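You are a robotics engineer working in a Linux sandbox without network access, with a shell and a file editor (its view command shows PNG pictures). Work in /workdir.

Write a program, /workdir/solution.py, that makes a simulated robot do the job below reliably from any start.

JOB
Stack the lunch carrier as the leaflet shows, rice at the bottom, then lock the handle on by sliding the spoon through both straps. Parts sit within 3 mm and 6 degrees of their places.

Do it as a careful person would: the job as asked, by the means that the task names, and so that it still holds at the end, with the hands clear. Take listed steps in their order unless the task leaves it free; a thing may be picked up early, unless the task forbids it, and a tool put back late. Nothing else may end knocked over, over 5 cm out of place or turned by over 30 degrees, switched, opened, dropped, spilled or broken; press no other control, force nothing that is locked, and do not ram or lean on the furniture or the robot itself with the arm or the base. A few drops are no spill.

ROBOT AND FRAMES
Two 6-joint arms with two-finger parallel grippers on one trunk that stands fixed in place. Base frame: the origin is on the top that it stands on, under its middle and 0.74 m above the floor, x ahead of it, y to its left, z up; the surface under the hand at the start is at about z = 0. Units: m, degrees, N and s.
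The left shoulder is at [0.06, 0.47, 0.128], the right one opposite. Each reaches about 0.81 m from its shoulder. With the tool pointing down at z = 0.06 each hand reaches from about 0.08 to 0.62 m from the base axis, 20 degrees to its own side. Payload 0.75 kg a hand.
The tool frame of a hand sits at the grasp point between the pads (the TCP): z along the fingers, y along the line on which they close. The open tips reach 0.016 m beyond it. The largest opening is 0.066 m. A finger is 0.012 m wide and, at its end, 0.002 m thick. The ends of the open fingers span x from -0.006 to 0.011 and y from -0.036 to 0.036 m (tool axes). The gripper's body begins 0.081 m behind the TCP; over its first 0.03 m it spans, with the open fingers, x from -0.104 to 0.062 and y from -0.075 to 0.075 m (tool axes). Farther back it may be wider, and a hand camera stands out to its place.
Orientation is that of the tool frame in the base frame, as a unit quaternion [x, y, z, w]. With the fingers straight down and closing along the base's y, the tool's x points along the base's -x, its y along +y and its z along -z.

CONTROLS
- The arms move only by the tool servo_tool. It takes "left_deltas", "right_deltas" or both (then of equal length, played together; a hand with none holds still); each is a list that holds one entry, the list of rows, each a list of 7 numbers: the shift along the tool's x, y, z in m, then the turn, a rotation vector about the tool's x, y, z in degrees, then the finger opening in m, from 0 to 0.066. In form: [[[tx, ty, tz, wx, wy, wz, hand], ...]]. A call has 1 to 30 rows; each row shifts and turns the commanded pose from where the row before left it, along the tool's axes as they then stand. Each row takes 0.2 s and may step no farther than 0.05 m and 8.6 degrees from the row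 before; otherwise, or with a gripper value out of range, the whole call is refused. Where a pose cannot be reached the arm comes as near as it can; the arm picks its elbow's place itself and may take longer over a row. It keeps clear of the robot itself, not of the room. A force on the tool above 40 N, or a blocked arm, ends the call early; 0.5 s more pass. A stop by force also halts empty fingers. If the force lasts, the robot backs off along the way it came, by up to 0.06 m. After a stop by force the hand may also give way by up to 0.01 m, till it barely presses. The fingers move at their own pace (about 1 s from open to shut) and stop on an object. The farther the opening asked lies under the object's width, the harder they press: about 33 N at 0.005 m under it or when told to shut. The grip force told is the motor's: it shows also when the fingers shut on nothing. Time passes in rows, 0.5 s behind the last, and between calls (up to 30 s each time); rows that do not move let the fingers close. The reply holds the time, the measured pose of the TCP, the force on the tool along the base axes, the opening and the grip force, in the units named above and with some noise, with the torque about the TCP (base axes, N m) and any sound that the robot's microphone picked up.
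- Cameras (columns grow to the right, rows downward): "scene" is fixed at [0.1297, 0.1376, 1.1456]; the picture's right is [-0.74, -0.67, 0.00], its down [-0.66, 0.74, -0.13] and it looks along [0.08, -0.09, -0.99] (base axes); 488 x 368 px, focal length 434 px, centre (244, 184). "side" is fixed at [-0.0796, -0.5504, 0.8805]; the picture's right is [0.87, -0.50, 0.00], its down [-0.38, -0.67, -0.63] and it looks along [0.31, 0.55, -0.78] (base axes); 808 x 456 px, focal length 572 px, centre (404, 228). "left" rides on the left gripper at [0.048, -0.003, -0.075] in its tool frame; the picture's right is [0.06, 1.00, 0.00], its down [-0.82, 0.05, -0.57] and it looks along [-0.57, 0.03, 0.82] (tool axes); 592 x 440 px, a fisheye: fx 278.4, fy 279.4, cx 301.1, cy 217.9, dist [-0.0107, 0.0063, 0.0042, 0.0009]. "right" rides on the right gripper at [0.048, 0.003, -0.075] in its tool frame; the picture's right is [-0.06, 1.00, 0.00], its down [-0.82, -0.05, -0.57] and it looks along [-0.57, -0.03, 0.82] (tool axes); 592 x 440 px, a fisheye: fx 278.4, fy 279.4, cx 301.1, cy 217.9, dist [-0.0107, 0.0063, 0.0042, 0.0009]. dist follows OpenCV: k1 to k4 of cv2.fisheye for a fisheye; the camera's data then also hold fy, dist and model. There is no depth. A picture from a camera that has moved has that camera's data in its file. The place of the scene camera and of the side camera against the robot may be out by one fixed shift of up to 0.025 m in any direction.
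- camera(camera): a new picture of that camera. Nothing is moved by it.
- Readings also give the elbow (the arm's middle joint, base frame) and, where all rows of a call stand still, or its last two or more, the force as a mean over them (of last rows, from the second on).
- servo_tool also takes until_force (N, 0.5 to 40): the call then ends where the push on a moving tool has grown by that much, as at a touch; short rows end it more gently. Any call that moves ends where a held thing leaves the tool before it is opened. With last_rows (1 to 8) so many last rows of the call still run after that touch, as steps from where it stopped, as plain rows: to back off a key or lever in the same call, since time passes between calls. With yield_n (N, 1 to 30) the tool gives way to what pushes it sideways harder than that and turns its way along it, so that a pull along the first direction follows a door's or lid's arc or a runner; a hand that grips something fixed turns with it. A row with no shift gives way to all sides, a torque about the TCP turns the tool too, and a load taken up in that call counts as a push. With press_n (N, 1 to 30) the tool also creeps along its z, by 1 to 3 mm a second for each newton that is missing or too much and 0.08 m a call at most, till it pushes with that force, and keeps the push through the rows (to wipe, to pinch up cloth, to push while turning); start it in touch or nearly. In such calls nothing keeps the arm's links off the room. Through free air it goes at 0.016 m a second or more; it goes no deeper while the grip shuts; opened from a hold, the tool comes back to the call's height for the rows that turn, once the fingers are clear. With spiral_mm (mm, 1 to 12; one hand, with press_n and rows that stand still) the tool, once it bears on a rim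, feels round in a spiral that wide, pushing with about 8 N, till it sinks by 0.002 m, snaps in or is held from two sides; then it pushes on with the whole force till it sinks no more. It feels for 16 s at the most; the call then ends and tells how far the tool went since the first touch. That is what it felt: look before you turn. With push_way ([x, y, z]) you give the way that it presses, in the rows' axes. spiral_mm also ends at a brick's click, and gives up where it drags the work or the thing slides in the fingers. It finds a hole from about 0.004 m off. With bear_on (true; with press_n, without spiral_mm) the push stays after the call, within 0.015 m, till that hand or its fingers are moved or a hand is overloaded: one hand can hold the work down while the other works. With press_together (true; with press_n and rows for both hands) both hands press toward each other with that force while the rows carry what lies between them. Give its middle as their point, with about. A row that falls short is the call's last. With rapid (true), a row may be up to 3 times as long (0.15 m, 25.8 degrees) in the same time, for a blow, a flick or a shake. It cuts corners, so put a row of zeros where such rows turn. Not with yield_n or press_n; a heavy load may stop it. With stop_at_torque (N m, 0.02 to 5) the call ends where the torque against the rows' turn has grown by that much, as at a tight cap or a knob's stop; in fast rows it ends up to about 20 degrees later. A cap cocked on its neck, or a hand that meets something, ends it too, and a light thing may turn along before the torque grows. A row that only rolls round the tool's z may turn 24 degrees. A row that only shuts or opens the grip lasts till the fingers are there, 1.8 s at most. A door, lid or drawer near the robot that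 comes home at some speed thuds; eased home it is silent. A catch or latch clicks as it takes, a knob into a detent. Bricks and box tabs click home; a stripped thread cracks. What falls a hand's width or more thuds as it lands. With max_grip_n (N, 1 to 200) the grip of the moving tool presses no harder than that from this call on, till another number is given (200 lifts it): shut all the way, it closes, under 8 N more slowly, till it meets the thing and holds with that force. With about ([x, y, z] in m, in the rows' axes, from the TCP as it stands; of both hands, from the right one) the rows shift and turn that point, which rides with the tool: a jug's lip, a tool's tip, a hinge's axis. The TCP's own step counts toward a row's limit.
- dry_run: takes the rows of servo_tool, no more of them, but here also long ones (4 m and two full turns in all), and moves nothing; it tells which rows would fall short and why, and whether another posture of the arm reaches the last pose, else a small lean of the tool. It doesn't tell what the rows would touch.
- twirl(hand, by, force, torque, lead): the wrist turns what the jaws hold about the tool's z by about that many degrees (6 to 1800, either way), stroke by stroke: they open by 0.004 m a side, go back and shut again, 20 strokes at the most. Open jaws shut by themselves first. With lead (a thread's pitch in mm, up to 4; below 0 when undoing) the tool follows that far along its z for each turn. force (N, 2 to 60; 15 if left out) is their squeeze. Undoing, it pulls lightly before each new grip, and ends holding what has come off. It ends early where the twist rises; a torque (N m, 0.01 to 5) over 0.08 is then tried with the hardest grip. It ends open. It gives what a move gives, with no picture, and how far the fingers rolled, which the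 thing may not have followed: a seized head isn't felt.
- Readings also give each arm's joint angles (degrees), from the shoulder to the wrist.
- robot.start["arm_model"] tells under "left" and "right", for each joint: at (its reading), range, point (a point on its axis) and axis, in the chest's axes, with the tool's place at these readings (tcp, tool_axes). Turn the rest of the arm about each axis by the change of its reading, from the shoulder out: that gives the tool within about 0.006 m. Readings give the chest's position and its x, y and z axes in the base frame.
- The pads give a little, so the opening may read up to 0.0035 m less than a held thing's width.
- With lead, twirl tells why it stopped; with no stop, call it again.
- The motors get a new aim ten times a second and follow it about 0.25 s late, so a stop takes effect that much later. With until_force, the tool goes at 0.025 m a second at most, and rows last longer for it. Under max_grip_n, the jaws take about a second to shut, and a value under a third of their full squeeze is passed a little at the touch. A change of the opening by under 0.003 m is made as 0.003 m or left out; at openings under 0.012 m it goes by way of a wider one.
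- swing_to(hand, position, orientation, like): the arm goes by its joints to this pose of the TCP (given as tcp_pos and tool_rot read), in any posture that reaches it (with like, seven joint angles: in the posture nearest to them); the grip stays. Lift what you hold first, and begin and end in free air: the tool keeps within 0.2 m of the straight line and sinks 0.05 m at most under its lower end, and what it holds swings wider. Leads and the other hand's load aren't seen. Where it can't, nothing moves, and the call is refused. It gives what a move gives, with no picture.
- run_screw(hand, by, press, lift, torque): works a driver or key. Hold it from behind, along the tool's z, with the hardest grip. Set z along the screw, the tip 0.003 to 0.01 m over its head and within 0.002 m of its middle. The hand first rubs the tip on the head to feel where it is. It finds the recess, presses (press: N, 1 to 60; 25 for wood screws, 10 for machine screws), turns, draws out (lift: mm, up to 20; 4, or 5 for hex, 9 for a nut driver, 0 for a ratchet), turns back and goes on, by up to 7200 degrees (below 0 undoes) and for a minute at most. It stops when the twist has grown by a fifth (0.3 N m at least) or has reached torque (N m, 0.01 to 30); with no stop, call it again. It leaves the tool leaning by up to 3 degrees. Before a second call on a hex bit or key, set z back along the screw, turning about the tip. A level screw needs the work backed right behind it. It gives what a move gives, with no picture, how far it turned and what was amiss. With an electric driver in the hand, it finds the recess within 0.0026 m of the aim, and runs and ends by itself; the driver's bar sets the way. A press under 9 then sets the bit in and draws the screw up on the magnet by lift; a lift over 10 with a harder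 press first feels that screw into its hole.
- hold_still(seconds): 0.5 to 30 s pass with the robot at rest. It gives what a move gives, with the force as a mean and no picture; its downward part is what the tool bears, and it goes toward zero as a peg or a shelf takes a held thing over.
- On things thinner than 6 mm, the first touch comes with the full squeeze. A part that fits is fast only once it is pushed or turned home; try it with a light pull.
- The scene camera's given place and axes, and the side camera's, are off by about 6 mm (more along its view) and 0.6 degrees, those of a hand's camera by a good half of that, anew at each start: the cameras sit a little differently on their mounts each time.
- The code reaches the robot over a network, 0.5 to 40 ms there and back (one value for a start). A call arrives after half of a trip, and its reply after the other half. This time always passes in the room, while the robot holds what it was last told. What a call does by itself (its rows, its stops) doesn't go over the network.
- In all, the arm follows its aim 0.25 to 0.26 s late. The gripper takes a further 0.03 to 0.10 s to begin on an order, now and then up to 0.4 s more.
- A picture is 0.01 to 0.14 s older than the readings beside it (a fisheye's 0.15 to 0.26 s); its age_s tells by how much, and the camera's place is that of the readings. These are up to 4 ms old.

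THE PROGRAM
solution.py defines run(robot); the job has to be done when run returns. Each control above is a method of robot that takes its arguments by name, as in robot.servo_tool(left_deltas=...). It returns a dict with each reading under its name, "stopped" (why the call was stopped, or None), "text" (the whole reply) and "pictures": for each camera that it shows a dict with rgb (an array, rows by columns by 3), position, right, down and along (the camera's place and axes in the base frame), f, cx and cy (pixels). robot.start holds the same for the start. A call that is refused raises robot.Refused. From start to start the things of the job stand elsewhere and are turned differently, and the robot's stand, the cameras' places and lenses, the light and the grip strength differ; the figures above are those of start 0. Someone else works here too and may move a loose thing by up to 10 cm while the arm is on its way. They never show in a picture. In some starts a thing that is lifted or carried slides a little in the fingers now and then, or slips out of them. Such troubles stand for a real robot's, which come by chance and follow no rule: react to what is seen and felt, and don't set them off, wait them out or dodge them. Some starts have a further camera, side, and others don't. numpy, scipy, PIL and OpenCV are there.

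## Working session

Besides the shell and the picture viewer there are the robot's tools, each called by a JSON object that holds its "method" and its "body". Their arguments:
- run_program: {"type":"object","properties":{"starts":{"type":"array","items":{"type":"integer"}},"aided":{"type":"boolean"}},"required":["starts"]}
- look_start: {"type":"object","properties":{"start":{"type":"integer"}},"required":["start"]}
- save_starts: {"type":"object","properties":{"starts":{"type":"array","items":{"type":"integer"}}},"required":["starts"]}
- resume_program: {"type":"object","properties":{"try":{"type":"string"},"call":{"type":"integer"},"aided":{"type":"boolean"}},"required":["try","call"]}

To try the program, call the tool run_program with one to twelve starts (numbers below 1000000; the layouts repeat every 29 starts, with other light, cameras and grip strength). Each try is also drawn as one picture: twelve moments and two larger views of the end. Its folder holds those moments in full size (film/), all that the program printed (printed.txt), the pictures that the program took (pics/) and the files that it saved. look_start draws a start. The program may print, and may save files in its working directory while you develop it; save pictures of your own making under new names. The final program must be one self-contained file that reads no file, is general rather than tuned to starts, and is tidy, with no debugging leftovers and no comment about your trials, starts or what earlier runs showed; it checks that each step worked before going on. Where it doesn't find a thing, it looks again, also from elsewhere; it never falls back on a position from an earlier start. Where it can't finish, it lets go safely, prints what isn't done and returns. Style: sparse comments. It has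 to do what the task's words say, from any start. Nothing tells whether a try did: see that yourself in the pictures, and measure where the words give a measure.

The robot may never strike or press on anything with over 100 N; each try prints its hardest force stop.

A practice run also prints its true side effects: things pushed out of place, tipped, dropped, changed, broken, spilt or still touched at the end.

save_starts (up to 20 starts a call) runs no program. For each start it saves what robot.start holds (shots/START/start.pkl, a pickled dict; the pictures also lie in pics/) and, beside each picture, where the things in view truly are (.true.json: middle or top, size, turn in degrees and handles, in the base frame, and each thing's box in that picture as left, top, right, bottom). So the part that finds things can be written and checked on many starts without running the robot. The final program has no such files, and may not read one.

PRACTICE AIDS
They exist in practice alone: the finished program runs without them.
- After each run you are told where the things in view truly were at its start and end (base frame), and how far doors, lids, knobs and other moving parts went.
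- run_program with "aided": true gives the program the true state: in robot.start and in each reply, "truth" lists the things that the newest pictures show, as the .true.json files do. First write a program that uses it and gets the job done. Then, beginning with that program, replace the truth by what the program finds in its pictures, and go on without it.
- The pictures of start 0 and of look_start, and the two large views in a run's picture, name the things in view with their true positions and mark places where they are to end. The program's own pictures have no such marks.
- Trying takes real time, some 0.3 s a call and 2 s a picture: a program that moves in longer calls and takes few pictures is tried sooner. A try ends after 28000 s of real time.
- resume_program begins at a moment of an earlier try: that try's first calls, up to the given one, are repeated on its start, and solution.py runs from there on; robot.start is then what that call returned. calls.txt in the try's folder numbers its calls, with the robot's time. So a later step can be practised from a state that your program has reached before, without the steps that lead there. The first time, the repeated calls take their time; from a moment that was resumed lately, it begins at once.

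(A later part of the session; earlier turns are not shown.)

View /workdir/v/m.png

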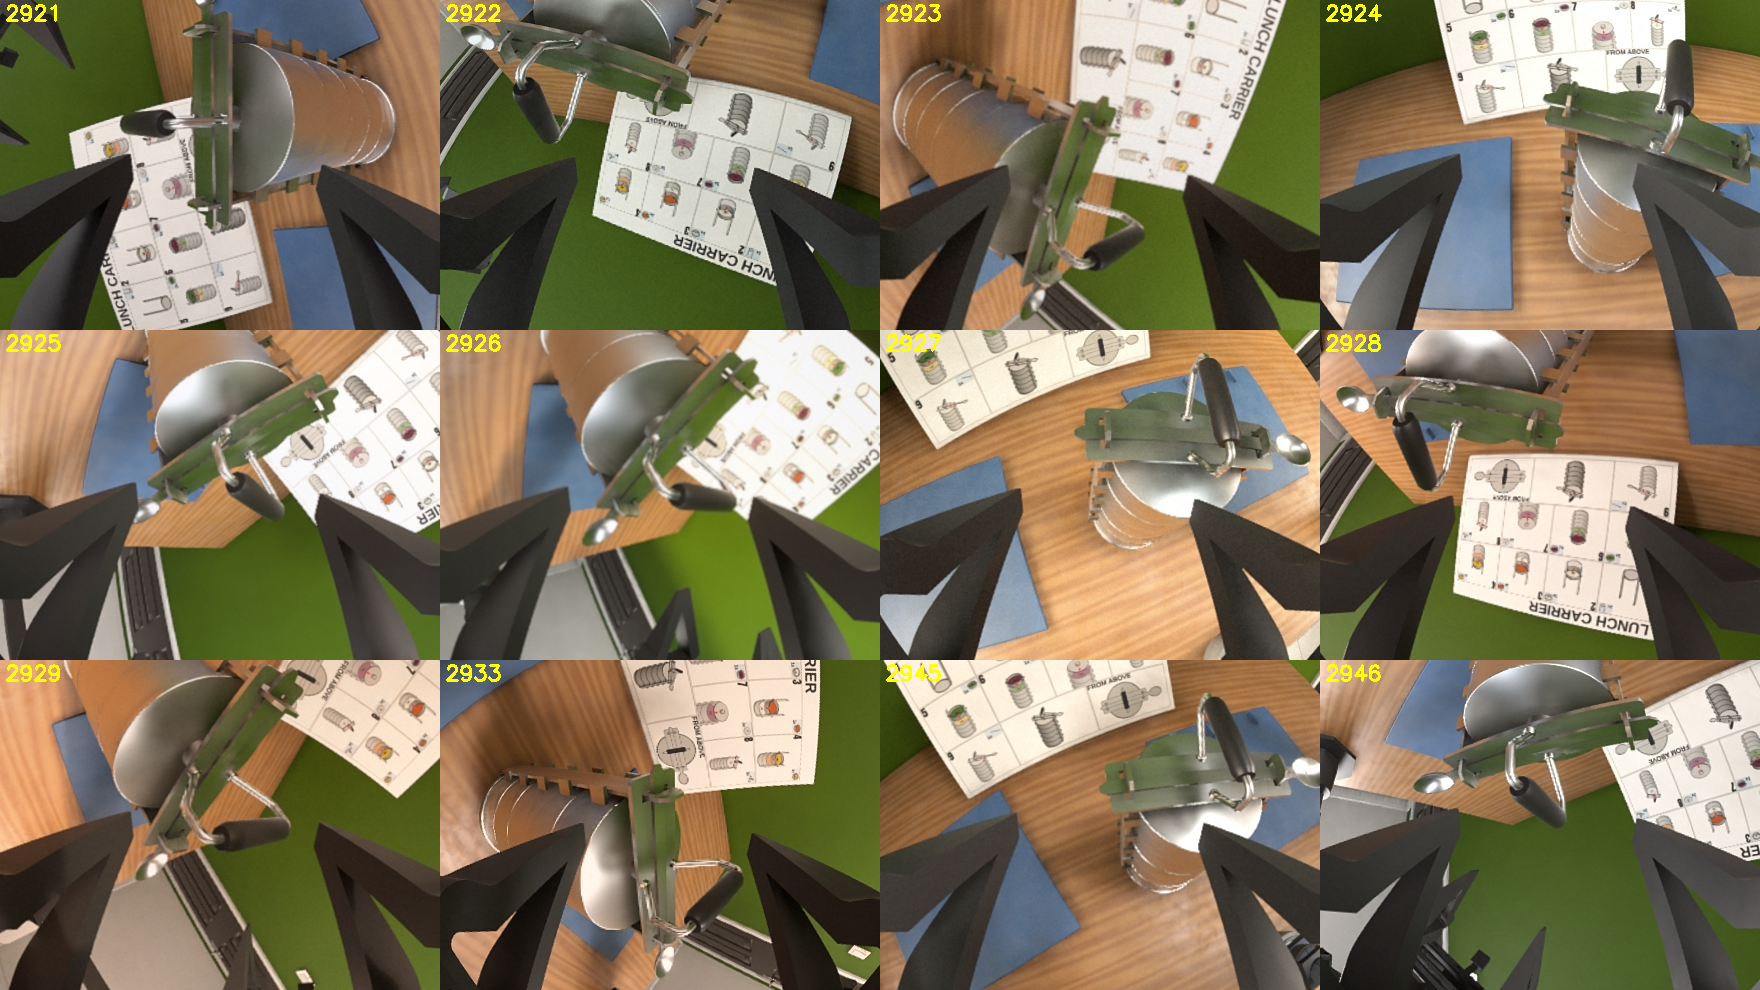

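```bash
cd /workdir && grep -n "#" solution.py | cut -c1-190; grep -n -i "start\b\|trial\|debug\|earlier\|run [0-9]" solution.py | cut -c1-160; grep -c '"""' solution.py; grep -n "print(" solution.py
python - <<'EOF'
import glob,cv2,numpy as np
f=sorted(glob.glob('/workdir/runs/025_start2926/pics/*_left.png'))[9:81]
ims=[]
for p in f:
    im=cv2.resize(cv2.imread(p),(148,110)); cv2.putText(im,p[-12:-9],(2,12),0,.45,(0,255,255),1); ims.append(im)
cv2.imwrite('/workdir/v/m.png',np.vstack([np.hstack(ims[i:i+12]) for i in range(0,72,12)]))
EOF
```

```text
581:            # It lies level and keeps its roll between flat pads, which pictures tell poorly.
832:# Kept clear of: the robot's own pole and arm bases, and the table's far side.
1029:# The leaflet's order from the bottom up, with each food's hue, saturation and brightness, and how much these vary.
1244:# For each shape, the grips to choose from as (cost, tool pose in the shape's frame).
1382:# The spoon's tip along the straps' line and above the handle's plate, and its dip in degrees.
697:        start = world.robot.start
698:        self.shoulder = np.add(start['chest position'], start['arm_model'][side]['point'][1])
703:        self.read(start)
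706:        self.blank = View(start['pictures'][side])
789:    def line(self, start, goal, pace):
790:        d = gap(goal, start)
792:        return self.joints(scatter(start, eased(count)[:, None] * d))
90
1651:            print(f'the handle still leans by {abs(lean) / DEG:.0f} degrees')
1722:                print(trouble)
1747:        print(trouble)
1755:    print('not in place: ' + ', '.join(undone) if undone else 'the carrier is stacked and locked')
```

View /workdir/v/m.png

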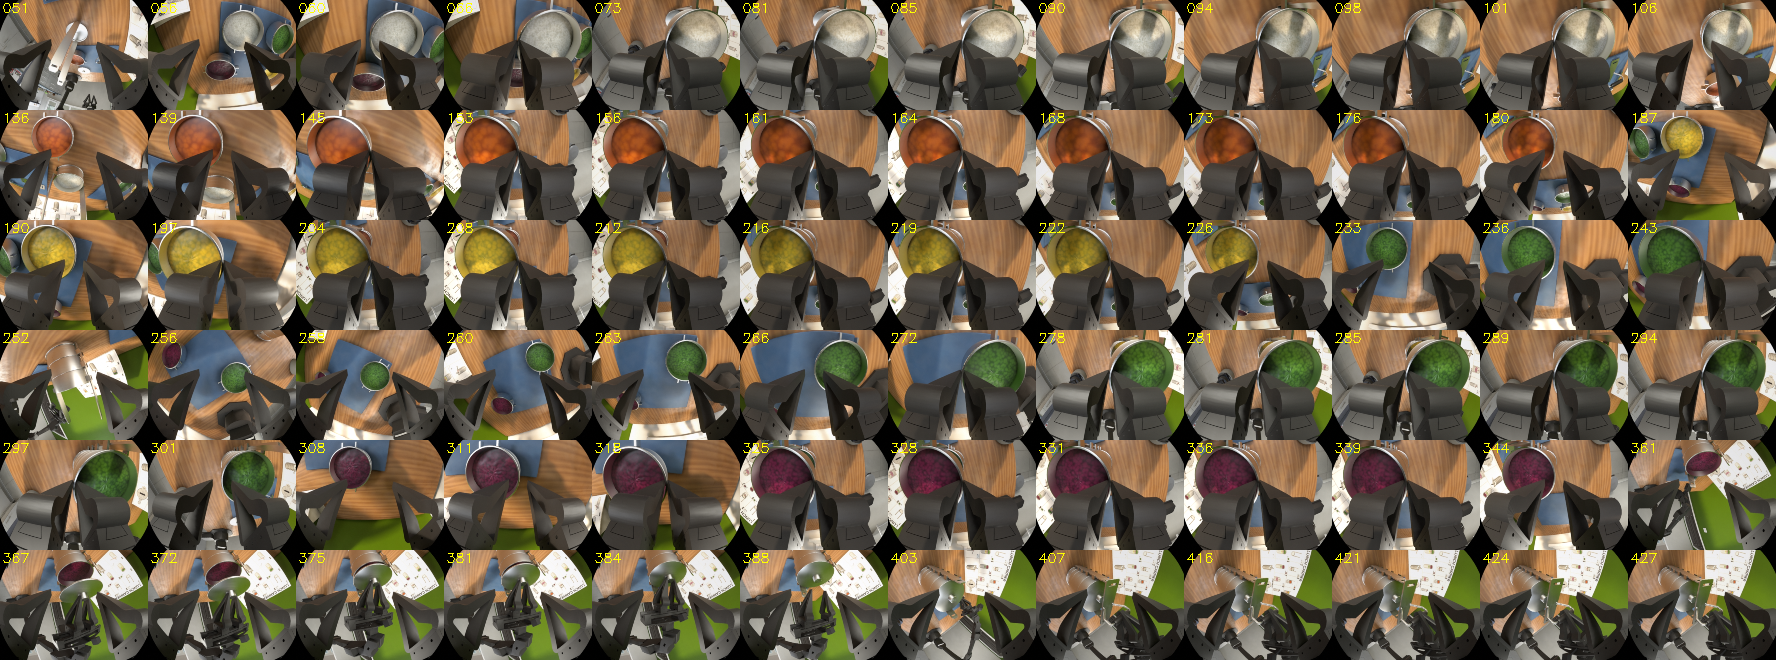

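{"method": "run_program", "body": {"starts": [2930,2931,2932,2934,2935,2936,2937,2938,2939,2940,2941,2942]}}

```text
start 2930: the program ran to its end; ended at 758 s after 449 calls; force stops 0; side effects: none; picture: runs/026_start2930/film.png
truly, at the start (base frame, m): carrier frame middle [0.296, 0.074, 0.124], turned 157.0 degrees; rice tier middle [0.355, 0.255, 0.031], turned -165.0 degrees; sambar tier middle [0.23, -0.107, 0.031], turned -89.0 degrees; kootu tier middle [0.243, 0.488, 0.031], turned 79.0 degrees; beans tier middle [0.189, 0.288, 0.028], turned 175.0 degrees; beetroot tier middle [0.472, 0.495, 0.031], turned 99.0 degrees; carrier lid middle [0.26, -0.338, 0.02], turned -12.0 degrees; carrier handle middle [0.385, -0.115, 0.037], turned -90.0 degrees; locking spoon middle [0.453, -0.223, 0.019], turned -90.0 degrees; draining board middle [0.345, -0.185, 0.01], turned -90.0 degrees; lunch carrier leaflet middle [0.62, 0.086, 0.133], turned -94.0 degrees; draining board middle [0.345, 0.345, 0.004], turned -90.0 degrees
truly, at the end (base frame, m): carrier frame middle [0.284, 0.05, 0.124], turned 67.0 degrees; rice tier middle [0.284, 0.049, 0.027], turned -114.0 degrees; sambar tier middle [0.284, 0.048, 0.067], turned -113.0 degrees; kootu tier middle [0.284, 0.049, 0.107], turned -114.0 degrees; beans tier middle [0.284, 0.049, 0.147], turned 66.0 degrees; beetroot tier middle [0.284, 0.049, 0.187], turned 67.0 degrees; carrier lid middle [0.285, 0.05, 0.216], turned 172.0 degrees; carrier handle middle [0.284, 0.05, 0.258], turned -113.0 degrees; locking spoon middle [0.274, 0.028, 0.231], turned -113.0 degrees; draining board middle [0.345, 0.345, 0.004], turned -90.0 degrees; draining board middle [0.345, -0.185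, 0.01], turned -90.0 degrees; lunch carrier leaflet middle [0.62, 0.086, 0.133], turned -94.0 degrees
the carrier is stacked and locked

start 2931: the program ran to its end; ended at 800 s after 470 calls; force stops 0; side effects: none; picture: runs/026_start2931/film.png
truly, at the start (base frame, m): carrier frame middle [0.282, 0.072, 0.124], turned 173.0 degrees; rice tier middle [0.438, 0.265, 0.031], turned 130.0 degrees; sambar tier middle [0.231, -0.116, 0.031], turned 155.0 degrees; kootu tier middle [0.269, 0.443, 0.031], turned 14.0 degrees; beans tier middle [0.228, 0.24, 0.031], turned 41.0 degrees; beetroot tier middle [0.467, 0.451, 0.031], turned 49.0 degrees; carrier lid middle [0.316, -0.344, 0.02], turned -31.0 degrees; carrier handle middle [0.374, -0.117, 0.037], turned -84.0 degrees; locking spoon middle [0.452, -0.218, 0.019], turned -84.0 degrees; draining board middle [0.341, -0.191, 0.01], turned -84.0 degrees; draining board middle [0.345, 0.345, 0.004], turned -90.0 degrees; lunch carrier leaflet middle [0.63, 0.08, 0.133], turned -90.0 degrees
truly, at the end (base frame, m): carrier frame middle [0.281, 0.043, 0.124], turned -114.0 degrees; rice tier middle [0.281, 0.042, 0.027], turned -115.0 degrees; sambar tier middle [0.281, 0.042, 0.067], turned -114.0 degrees; kootu tier middle [0.281, 0.042, 0.107], turned 66.0 degrees; beans tier middle [0.281, 0.042, 0.147], turned 66.0 degrees; beetroot tier middle [0.28, 0.042, 0.187], turned 66.0 degrees; carrier lid middle [0.28, 0.043, 0.216], turned -173.0 degrees; carrier handle middle [0.28, 0.042, 0.258], turned -114.0 degrees; locking spoon middle [0.272, 0.022, 0.231], turned -114.0 degrees; draining board middle [0.345, 0.345, 0.004], turned -90.0 degrees; draining board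 middle [0.341, -0.191, 0.01], turned -84.0 degrees; lunch carrier leaflet middle [0.63, 0.08, 0.133], turned -90.0 degrees
the carrier is stacked and locked

start 2932: the program ran to its end; ended at 885 s after 522 calls; force stops 0; side effects: none; picture: runs/026_start2932/film.png
truly, at the start (base frame, m): carrier frame middle [0.363, 0.097, 0.124], turned 17.0 degrees; rice tier middle [0.431, 0.297, 0.031], turned -21.0 degrees; sambar tier middle [0.229, -0.087, 0.031], turned 71.0 degrees; kootu tier middle [0.258, 0.46, 0.031], turned 83.0 degrees; beans tier middle [0.212, 0.302, 0.031], turned -6.0 degrees; beetroot tier middle [0.431, 0.506, 0.031], turned -179.0 degrees; carrier lid middle [0.338, -0.346, 0.019], turned -74.0 degrees; carrier handle middle [0.385, -0.115, 0.037], turned -90.0 degrees; locking spoon middle [0.453, -0.222, 0.019], turned -90.0 degrees; draining board middle [0.345, -0.185, 0.01], turned -90.0 degrees; lunch carrier leaflet middle [0.63, 0.039, 0.133], turned -92.0 degrees; draining board middle [0.345, 0.368, 0.004], turned -97.0 degrees
truly, at the end (base frame, m): carrier frame middle [0.279, 0.048, 0.124], turned 67.0 degrees; rice tier middle [0.28, 0.048, 0.027], turned 67.0 degrees; sambar tier middle [0.28, 0.047, 0.067], turned 67.0 degrees; kootu tier middle [0.279, 0.047, 0.107], turned -113.0 degrees; beans tier middle [0.28, 0.047, 0.147], turned -113.0 degrees; beetroot tier middle [0.28, 0.047, 0.187], turned 67.0 degrees; carrier lid middle [0.28, 0.049, 0.216], turned 39.0 degrees; carrier handle middle [0.28, 0.049, 0.258], turned -113.0 degrees; locking spoon middle [0.27, 0.028, 0.231], turned -113.0 degrees; draining board middle [0.345, 0.368, 0.004], turned -97.0 degrees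; draining board middle [0.345, -0.185, 0.01], turned -90.0 degrees; lunch carrier leaflet middle [0.63, 0.039, 0.133], turned -92.0 degrees
the kootu is not where it was
the right arm stopped in row 7 (right hand): the held thing left the tool; the commanded pose is now the measured one
the carrier is stacked and locked

start 2934: the program ran to its end; ended at 818 s after 478 calls; force stops 0; side effects: none; picture: runs/026_start2934/film.png
truly, at the start (base frame, m): carrier frame middle [0.31, 0.08, 0.124], turned -90.0 degrees; rice tier middle [0.449, 0.18, 0.029], turned 174.0 degrees; sambar tier middle [0.273, -0.105, 0.031], turned -90.0 degrees; kootu tier middle [0.23, 0.513, 0.029], turned 109.0 degrees; beans tier middle [0.267, 0.235, 0.031], turned -75.0 degrees; beetroot tier middle [0.49, 0.478, 0.029], turned -161.0 degrees; carrier lid middle [0.248, -0.265, 0.02], turned -152.0 degrees; carrier handle middle [0.385, -0.115, 0.037], turned -90.0 degrees; locking spoon middle [0.453, -0.223, 0.019], turned -90.0 degrees; draining board middle [0.345, -0.185, 0.01], turned -90.0 degrees; draining board middle [0.345, 0.345, 0.004], turned -90.0 degrees; lunch carrier leaflet middle [0.642, 0.077, 0.133], turned -90.0 degrees
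truly, at the end (base frame, m): carrier frame middle [0.286, 0.052, 0.124], turned -111.0 degrees; rice tier middle [0.287, 0.052, 0.027], turned 69.0 degrees; sambar tier middle [0.286, 0.051, 0.067], turned -111.0 degrees; kootu tier middle [0.286, 0.052, 0.107], turned -111.0 degrees; beans tier middle [0.287, 0.052, 0.147], turned 68.0 degrees; beetroot tier middle [0.286, 0.052, 0.187], turned -110.0 degrees; carrier lid middle [0.285, 0.052, 0.216], turned 65.0 degrees; carrier handle middle [0.287, 0.053, 0.258], turned -111.0 degrees; locking spoon middle [0.279, 0.03, 0.231], turned -111.0 degrees; draining board middle [0.345, 0.345, 0.004], turned -90.0 degrees; draining board middle [0.345, -0.185, 0.01], turned -90.0 degrees; lunch carrier leaflet middle [0.642, 0.077, 0.133], turned -90.0 degrees
the left arm stopped in row 9 (left hand): the held thing left the tool; the commanded pose is now the measured one
the carrier is stacked and locked

start 2935: the program ran to its end; ended at 828 s after 470 calls; force stops 0; side effects: none; picture: runs/026_start2935/film.png
truly, at the start (base frame, m): carrier frame middle [0.31, 0.08, 0.124], turned -90.0 degrees; rice tier middle [0.421, 0.28, 0.031], turned -97.0 degrees; sambar tier middle [0.232, -0.139, 0.031], turned -172.0 degrees; kootu tier middle [0.239, 0.486, 0.031], turned 148.0 degrees; beans tier middle [0.287, 0.284, 0.031], turned 70.0 degrees; beetroot tier middle [0.45, 0.462, 0.031], turned 19.0 degrees; carrier lid middle [0.322, -0.334, 0.02], turned 78.0 degrees; carrier handle middle [0.417, -0.051, 0.037], turned -177.0 degrees; locking spoon middle [0.456, -0.234, 0.019], turned -89.0 degrees; draining board middle [0.347, -0.199, 0.01], turned -89.0 degrees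; lunch carrier leaflet middle [0.636, 0.146, 0.133], turned -88.0 degrees; draining board middle [0.359, 0.368, 0.004], turned -97.0 degrees
truly, at the end (base frame, m): carrier frame middle [0.28, 0.041, 0.124], turned -113.0 degrees; rice tier middle [0.28, 0.04, 0.027], turned 67.0 degrees; sambar tier middle [0.28, 0.039, 0.067], turned -114.0 degrees; kootu tier middle [0.28, 0.04, 0.107], turned -114.0 degrees; beans tier middle [0.28, 0.04, 0.147], turned 67.0 degrees; beetroot tier middle [0.279, 0.04, 0.187], turned -114.0 degrees; carrier lid middle [0.28, 0.041, 0.216], turned -155.0 degrees; carrier handle middle [0.28, 0.041, 0.258], turned -113.0 degrees; locking spoon middle [0.269, 0.02, 0.231], turned -113.0 degrees; draining board middle [0.359, 0.367, 0.004], turned -97.0 degrees; draining board middle [0.347, -0.199, 0.01], turned -89.0 degrees; lunch carrier leaflet middle [0.636, 0.146, 0.133], turned -88.0 degrees
a pose is out of the right arm's reach
a pose is out of the right arm's reach
the carrier is stacked and locked

start 2936: the program ran to its end; ended at 816 s after 451 calls; force stops 0; side effects: none; picture: runs/026_start2936/film.png
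truly, at the start (base frame, m): carrier frame middle [0.273, 0.081, 0.124], turned 169.0 degrees; rice tier middle [0.433, 0.205, 0.031], turned -77.0 degrees; sambar tier middle [0.229, -0.119, 0.031], turned 93.0 degrees; kootu tier middle [0.273, 0.425, 0.031], turned -90.0 degrees; beans tier middle [0.197, 0.245, 0.029], turned -46.0 degrees; beetroot tier middle [0.426, 0.499, 0.031], turned 149.0 degrees; carrier lid middle [0.332, -0.298, 0.02], turned 145.0 degrees; carrier handle middle [0.372, -0.115, 0.037], turned -85.0 degrees; locking spoon middle [0.449, -0.217, 0.019], turned -85.0 degrees; draining board middle [0.338, -0.188, 0.01], turned -85.0 degrees; lunch carrier leaflet middle [0.633, 0.1, 0.133], turned -89.0 degrees; draining board middle [0.345, 0.345, 0.004], turned -90.0 degrees
truly, at the end (base frame, m): carrier frame middle [0.284, 0.045, 0.124], turned -114.0 degrees; rice tier middle [0.284, 0.044, 0.027], turned -114.0 degrees; sambar tier middle [0.284, 0.043, 0.067], turned 66.0 degrees; kootu tier middle [0.284, 0.043, 0.107], turned 67.0 degrees; beans tier middle [0.284, 0.043, 0.147], turned -114.0 degrees; beetroot tier middle [0.285, 0.044, 0.187], turned 66.0 degrees; carrier lid middle [0.285, 0.045, 0.216], turned -43.0 degrees; carrier handle middle [0.284, 0.045, 0.258], turned -114.0 degrees; locking spoon middle [0.274, 0.024, 0.231], turned -114.0 degrees; draining board middle [0.345, 0.345, 0.004], turned -90.0 degrees; draining board middle [0.338, -0.188, 0.01], turned -85.0 degrees; lunch carrier leaflet middle [0.633, 0.1, 0.133], turned -89.0 degrees
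the carrier is stacked and locked

start 2937: the program ran to its end; ended at 708 s after 365 calls; force stops 0; side effects: none; picture: runs/026_start2937/film.png
truly, at the start (base frame, m): carrier frame middle [0.323, 0.069, 0.124], turned 83.0 degrees; rice tier middle [0.427, 0.243, 0.031], turned 27.0 degrees; sambar tier middle [0.239, -0.097, 0.031], turned -11.0 degrees; kootu tier middle [0.256, 0.48, 0.031], turned -150.0 degrees; beans tier middle [0.216, 0.279, 0.031], turned -173.0 degrees; beetroot tier middle [0.48, 0.42, 0.03], turned 117.0 degrees; carrier lid middle [0.246, -0.256, 0.02], turned 126.0 degrees; carrier handle middle [0.385, -0.115, 0.037], turned -90.0 degrees; locking spoon middle [0.453, -0.223, 0.019], turned -90.0 degrees; draining board middle [0.345, -0.185, 0.01], turned -90.0 degrees; lunch carrier leaflet middle [0.633, 0.083, 0.133], turned -91.0 degrees; draining board middle [0.338, 0.345, 0.004], turned -90.0 degrees
truly, at the end (base frame, m): carrier frame middle [0.28, 0.054, 0.124], turned 65.0 degrees; rice tier middle [0.429, 0.24, 0.031], turned 29.0 degrees; sambar tier middle [0.239, -0.097, 0.031], turned -11.0 degrees; kootu tier middle [0.256, 0.48, 0.031], turned -150.0 degrees; beans tier middle [0.216, 0.279, 0.031], turned -173.0 degrees; beetroot tier middle [0.48, 0.42, 0.03], turned 117.0 degrees; carrier lid middle [0.246, -0.256, 0.02], turned 126.0 degrees; carrier handle middle [0.385, -0.115, 0.037], turned -90.0 degrees; locking spoon middle [0.453, -0.223, 0.019], turned -90.0 degrees; draining board middle [0.338, 0.345, 0.004], turned -90.0 degrees; draining board middle [0.345, -0.185, 0.01], turned -90.0 degrees; lunch carrier leaflet middle [0.633, 0.083, 0.133],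 turned -91.0 degrees
the carrier is not where it was
the frame is not found again
the frame is not found again
the left arm stopped in row 9 (left hand): the held thing left the tool; the commanded pose is now the measured one
the carrier is not where it was
the frame is not found again
the carrier is not where it was
the frame is not found again
the frame is not found again
the left arm stopped in row 9 (left hand): the held thing left the tool; the commanded pose is now the measured one
not in place: rice, sambar, kootu, beans, beetroot, lid, handle, spoon

start 2938: the program ran to its end; ended at 1069 s after 635 calls; force stops 0; side effects: none; picture: runs/026_start2938/film.png
truly, at the start (base frame, m): carrier frame middle [0.31, 0.08, 0.124], turned -90.0 degrees; rice tier middle [0.435, 0.257, 0.031], turned -94.0 degrees; sambar tier middle [0.223, -0.063, 0.031], turned -176.0 degrees; kootu tier middle [0.239, 0.461, 0.031], turned -38.0 degrees; beans tier middle [0.295, 0.228, 0.031], turned -5.0 degrees; beetroot tier middle [0.416, 0.457, 0.031], turned 61.0 degrees; carrier lid middle [0.262, -0.318, 0.02], turned -87.0 degrees; carrier handle middle [0.385, -0.115, 0.037], turned -90.0 degrees; locking spoon middle [0.453, -0.223, 0.019], turned -90.0 degrees; draining board middle [0.368, 0.341, 0.004], turned -94.0 degrees; draining board middle [0.345, -0.185, 0.01], turned -90.0 degrees; lunch carrier leaflet middle [0.636, 0.099, 0.133], turned -91.0 degrees
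truly, at the end (base frame, m): carrier frame middle [0.282, 0.049, 0.124], turned -114.0 degrees; rice tier middle [0.283, 0.049, 0.027], turned -113.0 degrees; sambar tier middle [0.283, 0.048, 0.067], turned 66.0 degrees; kootu tier middle [0.283, 0.048, 0.107], turned 66.0 degrees; beans tier middle [0.282, 0.048, 0.147], turned 66.0 degrees; beetroot tier middle [0.282, 0.048, 0.187], turned -114.0 degrees; carrier lid middle [0.281, 0.049, 0.216], turned -21.0 degrees; carrier handle middle [0.282, 0.048, 0.258], turned -114.0 degrees; locking spoon middle [0.273, 0.027, 0.231], turned -114.0 degrees; draining board middle [0.368, 0.341, 0.004], turned -94.0 degrees; draining board middle [0.345, -0.185, 0.01], turned -90.0 degrees; lunch carrier leaflet middle [0.636, 0.099, 0.133], turned -91.0 degrees
the right arm stopped in row 10 (right hand): the held thing left the tool; the commanded pose is now the measured one
the right arm stopped in row 9 (right hand): the held thing left the tool; the commanded pose is now the measured one
the lid is caught on its way in
the carrier is stacked and locked

start 2939: the program ran to its end; ended at 899 s after 517 calls; force stops 0; side effects: none; picture: runs/026_start2939/film.png
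truly, at the start (base frame, m): carrier frame middle [0.279, 0.084, 0.124], turned -145.0 degrees; rice tier middle [0.454, 0.205, 0.031], turned -86.0 degrees; sambar tier middle [0.246, -0.12, 0.031], turned -172.0 degrees; kootu tier middle [0.355, 0.385, 0.031], turned -18.0 degrees; beans tier middle [0.188, 0.29, 0.027], turned -165.0 degrees; beetroot tier middle [0.458, 0.421, 0.031], turned 157.0 degrees; carrier lid middle [0.256, -0.289, 0.02], turned 14.0 degrees; carrier handle middle [0.394, -0.115, 0.037], turned -92.0 degrees; locking spoon middle [0.458, -0.225, 0.019], turned -92.0 degrees; draining board middle [0.352, -0.183, 0.01], turned -92.0 degrees; lunch carrier leaflet middle [0.641, 0.078, 0.133], turned -89.0 degrees; draining board middle [0.352, 0.345, 0.004], turned -88.0 degrees
truly, at the end (base frame, m): carrier frame middle [0.283, 0.059, 0.124], turned -113.0 degrees; rice tier middle [0.283, 0.059, 0.027], turned -113.0 degrees; sambar tier middle [0.283, 0.058, 0.067], turned -113.0 degrees; kootu tier middle [0.283, 0.058, 0.107], turned -113.0 degrees; beans tier middle [0.282, 0.058, 0.147], turned 66.0 degrees; beetroot tier middle [0.282, 0.058, 0.187], turned 66.0 degrees; carrier lid middle [0.282, 0.058, 0.216], turned 81.0 degrees; carrier handle middle [0.282, 0.059, 0.258], turned -113.0 degrees; locking spoon middle [0.274, 0.038, 0.231], turned -113.0 degrees; draining board middle [0.352, 0.345, 0.004], turned -88.0 degrees; draining board middle [0.352, -0.183, 0.01], turned -92.0 degrees; lunch carrier leaflet middle [0.641, 0.078, 0.133], turned -89.0 degrees
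the left arm stopped in row 4 (left hand): the held thing left the tool; the commanded pose is now the measured one
the left arm stopped in row 7 (left hand): the held thing left the tool; the commanded pose is now the measured one
the carrier is stacked and locked

start 2940: the program ran to its end; ended at 852 s after 498 calls; force stops 0; side effects: none; picture: runs/026_start2940/film.png
truly, at the start (base frame, m): carrier frame middle [0.25, 0.112, 0.124], turned 99.0 degrees; rice tier middle [0.444, 0.212, 0.031], turned 75.0 degrees; sambar tier middle [0.214, -0.073, 0.031], turned -42.0 degrees; kootu tier middle [0.276, 0.468, 0.031], turned 149.0 degrees; beans tier middle [0.268, 0.28, 0.031], turned -92.0 degrees; beetroot tier middle [0.464, 0.409, 0.031], turned 48.0 degrees; carrier lid middle [0.241, -0.283, 0.02], turned -155.0 degrees; carrier handle middle [0.385, -0.115, 0.037], turned -90.0 degrees; locking spoon middle [0.453, -0.223, 0.019], turned -90.0 degrees; draining board middle [0.345, -0.185, 0.01], turned -90.0 degrees; lunch carrier leaflet middle [0.643, 0.055, 0.133], turned -91.0 degrees; draining board middle [0.343, 0.357, 0.004], turned -92.0 degrees
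truly, at the end (base frame, m): carrier frame middle [0.28, 0.051, 0.124], turned 66.0 degrees; rice tier middle [0.28, 0.051, 0.027], turned 66.0 degrees; sambar tier middle [0.28, 0.05, 0.067], turned -114.0 degrees; kootu tier middle [0.28, 0.05, 0.107], turned -114.0 degrees; beans tier middle [0.28, 0.05, 0.147], turned -114.0 degrees; beetroot tier middle [0.279, 0.051, 0.187], turned -114.0 degrees; carrier lid middle [0.279, 0.05, 0.216], turned 4.0 degrees; carrier handle middle [0.279, 0.05, 0.258], turned -114.0 degrees; locking spoon middle [0.27, 0.03, 0.231], turned -114.0 degrees; draining board middle [0.343, 0.357, 0.004], turned -92.0 degrees; draining board middle [0.345, -0.185, 0.01], turned -90.0 degrees; lunch carrier leaflet middle [0.643, 0.055, 0.133], turned -91.0 degrees
the left arm stopped in row 11 (left hand): the held thing left the tool; the commanded pose is now the measured one
the carrier is stacked and locked

start 2941: the program ran to its end; ended at 820 s after 464 calls; force stops 0; side effects: none; picture: runs/026_start2941/film.png
truly, at the start (base frame, m): carrier frame middle [0.304, 0.096, 0.124], turned 85.0 degrees; rice tier middle [0.448, 0.28, 0.031], turned 7.0 degrees; sambar tier middle [0.216, -0.09, 0.031], turned -35.0 degrees; kootu tier middle [0.286, 0.426, 0.031], turned -91.0 degrees; beans tier middle [0.241, 0.262, 0.031], turned -68.0 degrees; beetroot tier middle [0.485, 0.493, 0.031], turned 139.0 degrees; carrier lid middle [0.34, -0.304, 0.02], turned 6.0 degrees; carrier handle middle [0.371, -0.104, 0.037], turned -87.0 degrees; locking spoon middle [0.444, -0.208, 0.019], turned -87.0 degrees; draining board middle [0.334, -0.175, 0.01], turned -87.0 degrees; lunch carrier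 leaflet middle [0.63, 0.08, 0.133], turned -90.0 degrees; draining board middle [0.357, 0.345, 0.004], turned -91.0 degrees
truly, at the end (base frame, m): carrier frame middle [0.279, 0.062, 0.124], turned 67.0 degrees; rice tier middle [0.279, 0.061, 0.027], turned 67.0 degrees; sambar tier middle [0.279, 0.061, 0.067], turned -113.0 degrees; kootu tier middle [0.279, 0.06, 0.107], turned -113.0 degrees; beans tier middle [0.28, 0.061, 0.147], turned 67.0 degrees; beetroot tier middle [0.279, 0.061, 0.187], turned 67.0 degrees; carrier lid middle [0.278, 0.062, 0.216], turned 118.0 degrees; carrier handle middle [0.279, 0.062, 0.258], turned -113.0 degrees; locking spoon middle [0.27, 0.041, 0.231], turned -113.0 degrees; draining board middle [0.357, 0.345, 0.004], turned -91.0 degrees; draining board middle [0.334, -0.175, 0.01], turned -87.0 degrees; lunch carrier leaflet middle [0.63, 0.08, 0.133], turned -90.0 degrees
the carrier is stacked and locked

start 2942: the program ran to its end; ended at 766 s after 449 calls; force stops 11, the hardest at 57 N; side effects: none; picture: runs/026_start2942/film.png
truly, at the start (base frame, m): carrier frame middle [0.31, 0.08, 0.124], turned -90.0 degrees; rice tier middle [0.43, 0.263, 0.031], turned -36.0 degrees; sambar tier middle [0.204, -0.075, 0.03], turned 36.0 degrees; kootu tier middle [0.292, 0.469, 0.031], turned 171.0 degrees; beans tier middle [0.26, 0.228, 0.031], turned -87.0 degrees; beetroot tier middle [0.489, 0.433, 0.029], turned 79.0 degrees; carrier lid middle [0.261, -0.296, 0.02], turned 123.0 degrees; carrier handle middle [0.385, -0.115, 0.037], turned -90.0 degrees; locking spoon middle [0.453, -0.223, 0.019], turned -90.0 degrees; draining board middle [0.345, -0.185, 0.01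], turned -90.0 degrees; lunch carrier leaflet middle [0.633, 0.083, 0.133], turned -89.0 degrees; draining board middle [0.345, 0.345, 0.004], turned -90.0 degrees
truly, at the end (base frame, m): carrier frame middle [0.283, 0.056, 0.124], turned -112.0 degrees; rice tier middle [0.284, 0.055, 0.027], turned 68.0 degrees; sambar tier middle [0.284, 0.055, 0.067], turned 68.0 degrees; kootu tier middle [0.283, 0.055, 0.107], turned -112.0 degrees; beans tier middle [0.283, 0.054, 0.147], turned -112.0 degrees; beetroot tier middle [0.282, 0.055, 0.187], turned 68.0 degrees; carrier lid middle [0.283, 0.056, 0.216], turned -49.0 degrees; carrier handle middle [0.284, 0.056, 0.258], turned -112.0 degrees; locking spoon middle [0.491, -0.25, 0.006], turned -102.0 degrees; draining board middle [0.345, 0.345, 0.004], turned -90.0 degrees; draining board middle [0.348, -0.186, 0.01], turned -90.0 degrees; spice box lid middle [0.4, -0.38, -0.142], turned -90.0 degrees; short divider middle [0.262, -0.38, -0.163], turned -90.0 degrees; short divider middle [0.227, -0.38, -0.163], turned -90.0 degrees; draining board middle [0.35, -0.38, -0.176], turned -90.0 degrees; short divider middle [0.192, -0.38, -0.163], turned -90.0 degrees
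the spoon does not line up
the right arm stopped in row 6 (right hand): the force on the tool passed its limit at 42 N (the readings are from after the stop); the commanded pose is now the measured one
the right arm stopped in row 5 (right hand): the force on the tool passed its limit at 52 N (the readings are from after the stop); the commanded pose is now the measured one
the right arm stopped in row 4 (right hand): the force on the tool passed its limit at 48 N (the readings are from after the stop); the commanded pose is now the measured one
the right arm stopped in row 4 (right hand): the force on the tool passed its limit at 55 N (the readings are from after the stop); the commanded pose is now the measured one
the right arm stopped in row 4 (right hand): the force on the tool passed its limit at 57 N (the readings are from after the stop); the commanded pose is now the measured one
the right arm stopped in row 4 (right hand): the force on the tool passed its limit at 53 N (the readings are from after the stop); the commanded pose is now the measured one
the right arm stopped in row 4 (right hand): the force on the tool passed its limit at 54 N (the readings are from after the stop); the commanded pose is now the measured one
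the right arm stopped in row 4 (right hand): the force on the tool passed its limit at 52 N (the readings are from after the stop); the commanded pose is now the measured one
the right arm stopped in row 5 (right hand): the force on the tool passed its limit at 52 N (the readings are from after the stop); the commanded pose is now the measured one
the right arm stopped in row 4 (right hand): the force on the tool passed its limit at 51 N (the readings are from after the stop); the commanded pose is now the measured one
the right arm stopped in row 8 (right hand): the force on the tool passed its limit at 45 N (the readings are from after the stop); the commanded pose is now the measured one
not in place: spoon
```

View /workdir/runs/026_start2937/film.png

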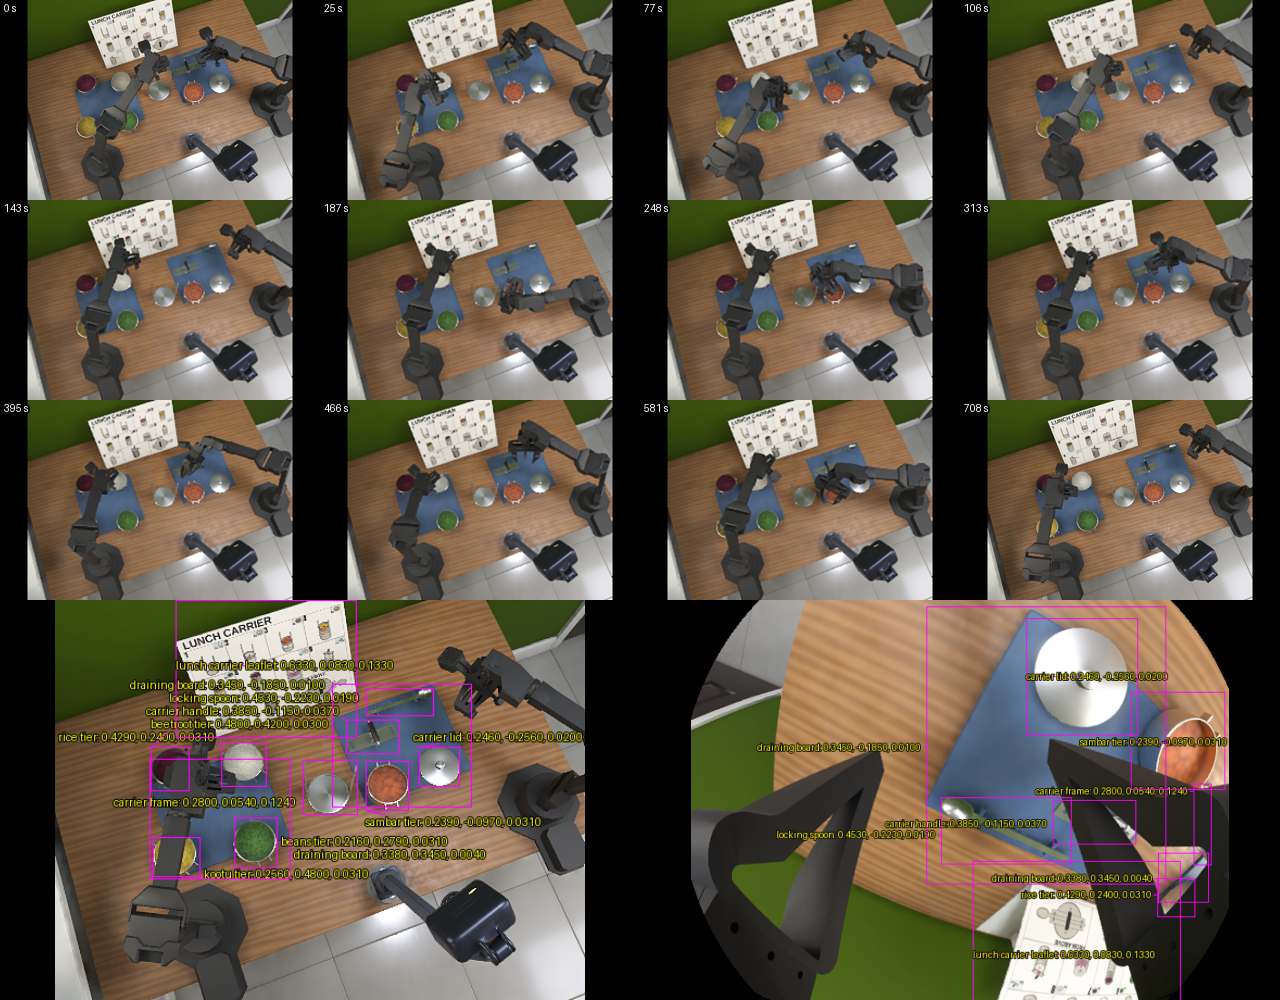

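```bash
cd /workdir && python - <<'EOF'
import glob,cv2,numpy as np
f=sorted(glob.glob('/workdir/runs/026_start2942/pics/*t.png'))[-24:]
ims=[]
for p in f:
    im=cv2.resize(cv2.imread(p),(296,220)); cv2.putText(im,p.split('/')[-1][:5],(2,14),0,.55,(0,255,255),2); ims.append(im)
cv2.imwrite('/workdir/v/m.png',np.vstack([np.hstack(ims[i:i+6]) for i in range(0,24,6)]))
EOF
tail -50 runs/026_start2942/calls.txt | tr '\n' ';'
```

```text
400 711.6 s camera;401 713.5 s servo_tool;402 713.5 s camera;403 715.0 s servo_tool;404 715.9 s servo_tool;405 716.9 s servo_tool;406 716.9 s camera;407 718.8 s servo_tool;408 718.8 s camera;409 720.3 s servo_tool;410 721.3 s servo_tool;411 722.2 s servo_tool;412 722.2 s camera;413 724.0 s servo_tool;414 724.0 s camera;415 725.4 s servo_tool;416 726.4 s servo_tool;417 727.3 s servo_tool;418 727.3 s camera;419 729.2 s servo_tool;420 729.2 s camera;421 730.6 s servo_tool;422 731.6 s servo_tool;423 732.5 s servo_tool;424 732.5 s camera;425 734.5 s servo_tool;426 734.5 s camera;427 736.0 s servo_tool;428 737.0 s servo_tool;429 737.9 s servo_tool;430 737.9 s camera;431 739.9 s servo_tool;432 739.9 s camera;433 741.4 s servo_tool;434 742.4 s servo_tool;435 743.3 s servo_tool;436 743.3 s camera;437 745.2 s servo_tool;438 745.2 s camera;439 746.9 s servo_tool;440 747.8 s servo_tool;441 747.8 s camera;442 749.8 s servo_tool;443 749.9 s camera;444 751.4 s servo_tool;445 753.5 s servo_tool;446 754.6 s servo_tool;447 756.6 s servo_tool;448 760.6 s servo_tool;449 765.5 s servo_tool;
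```

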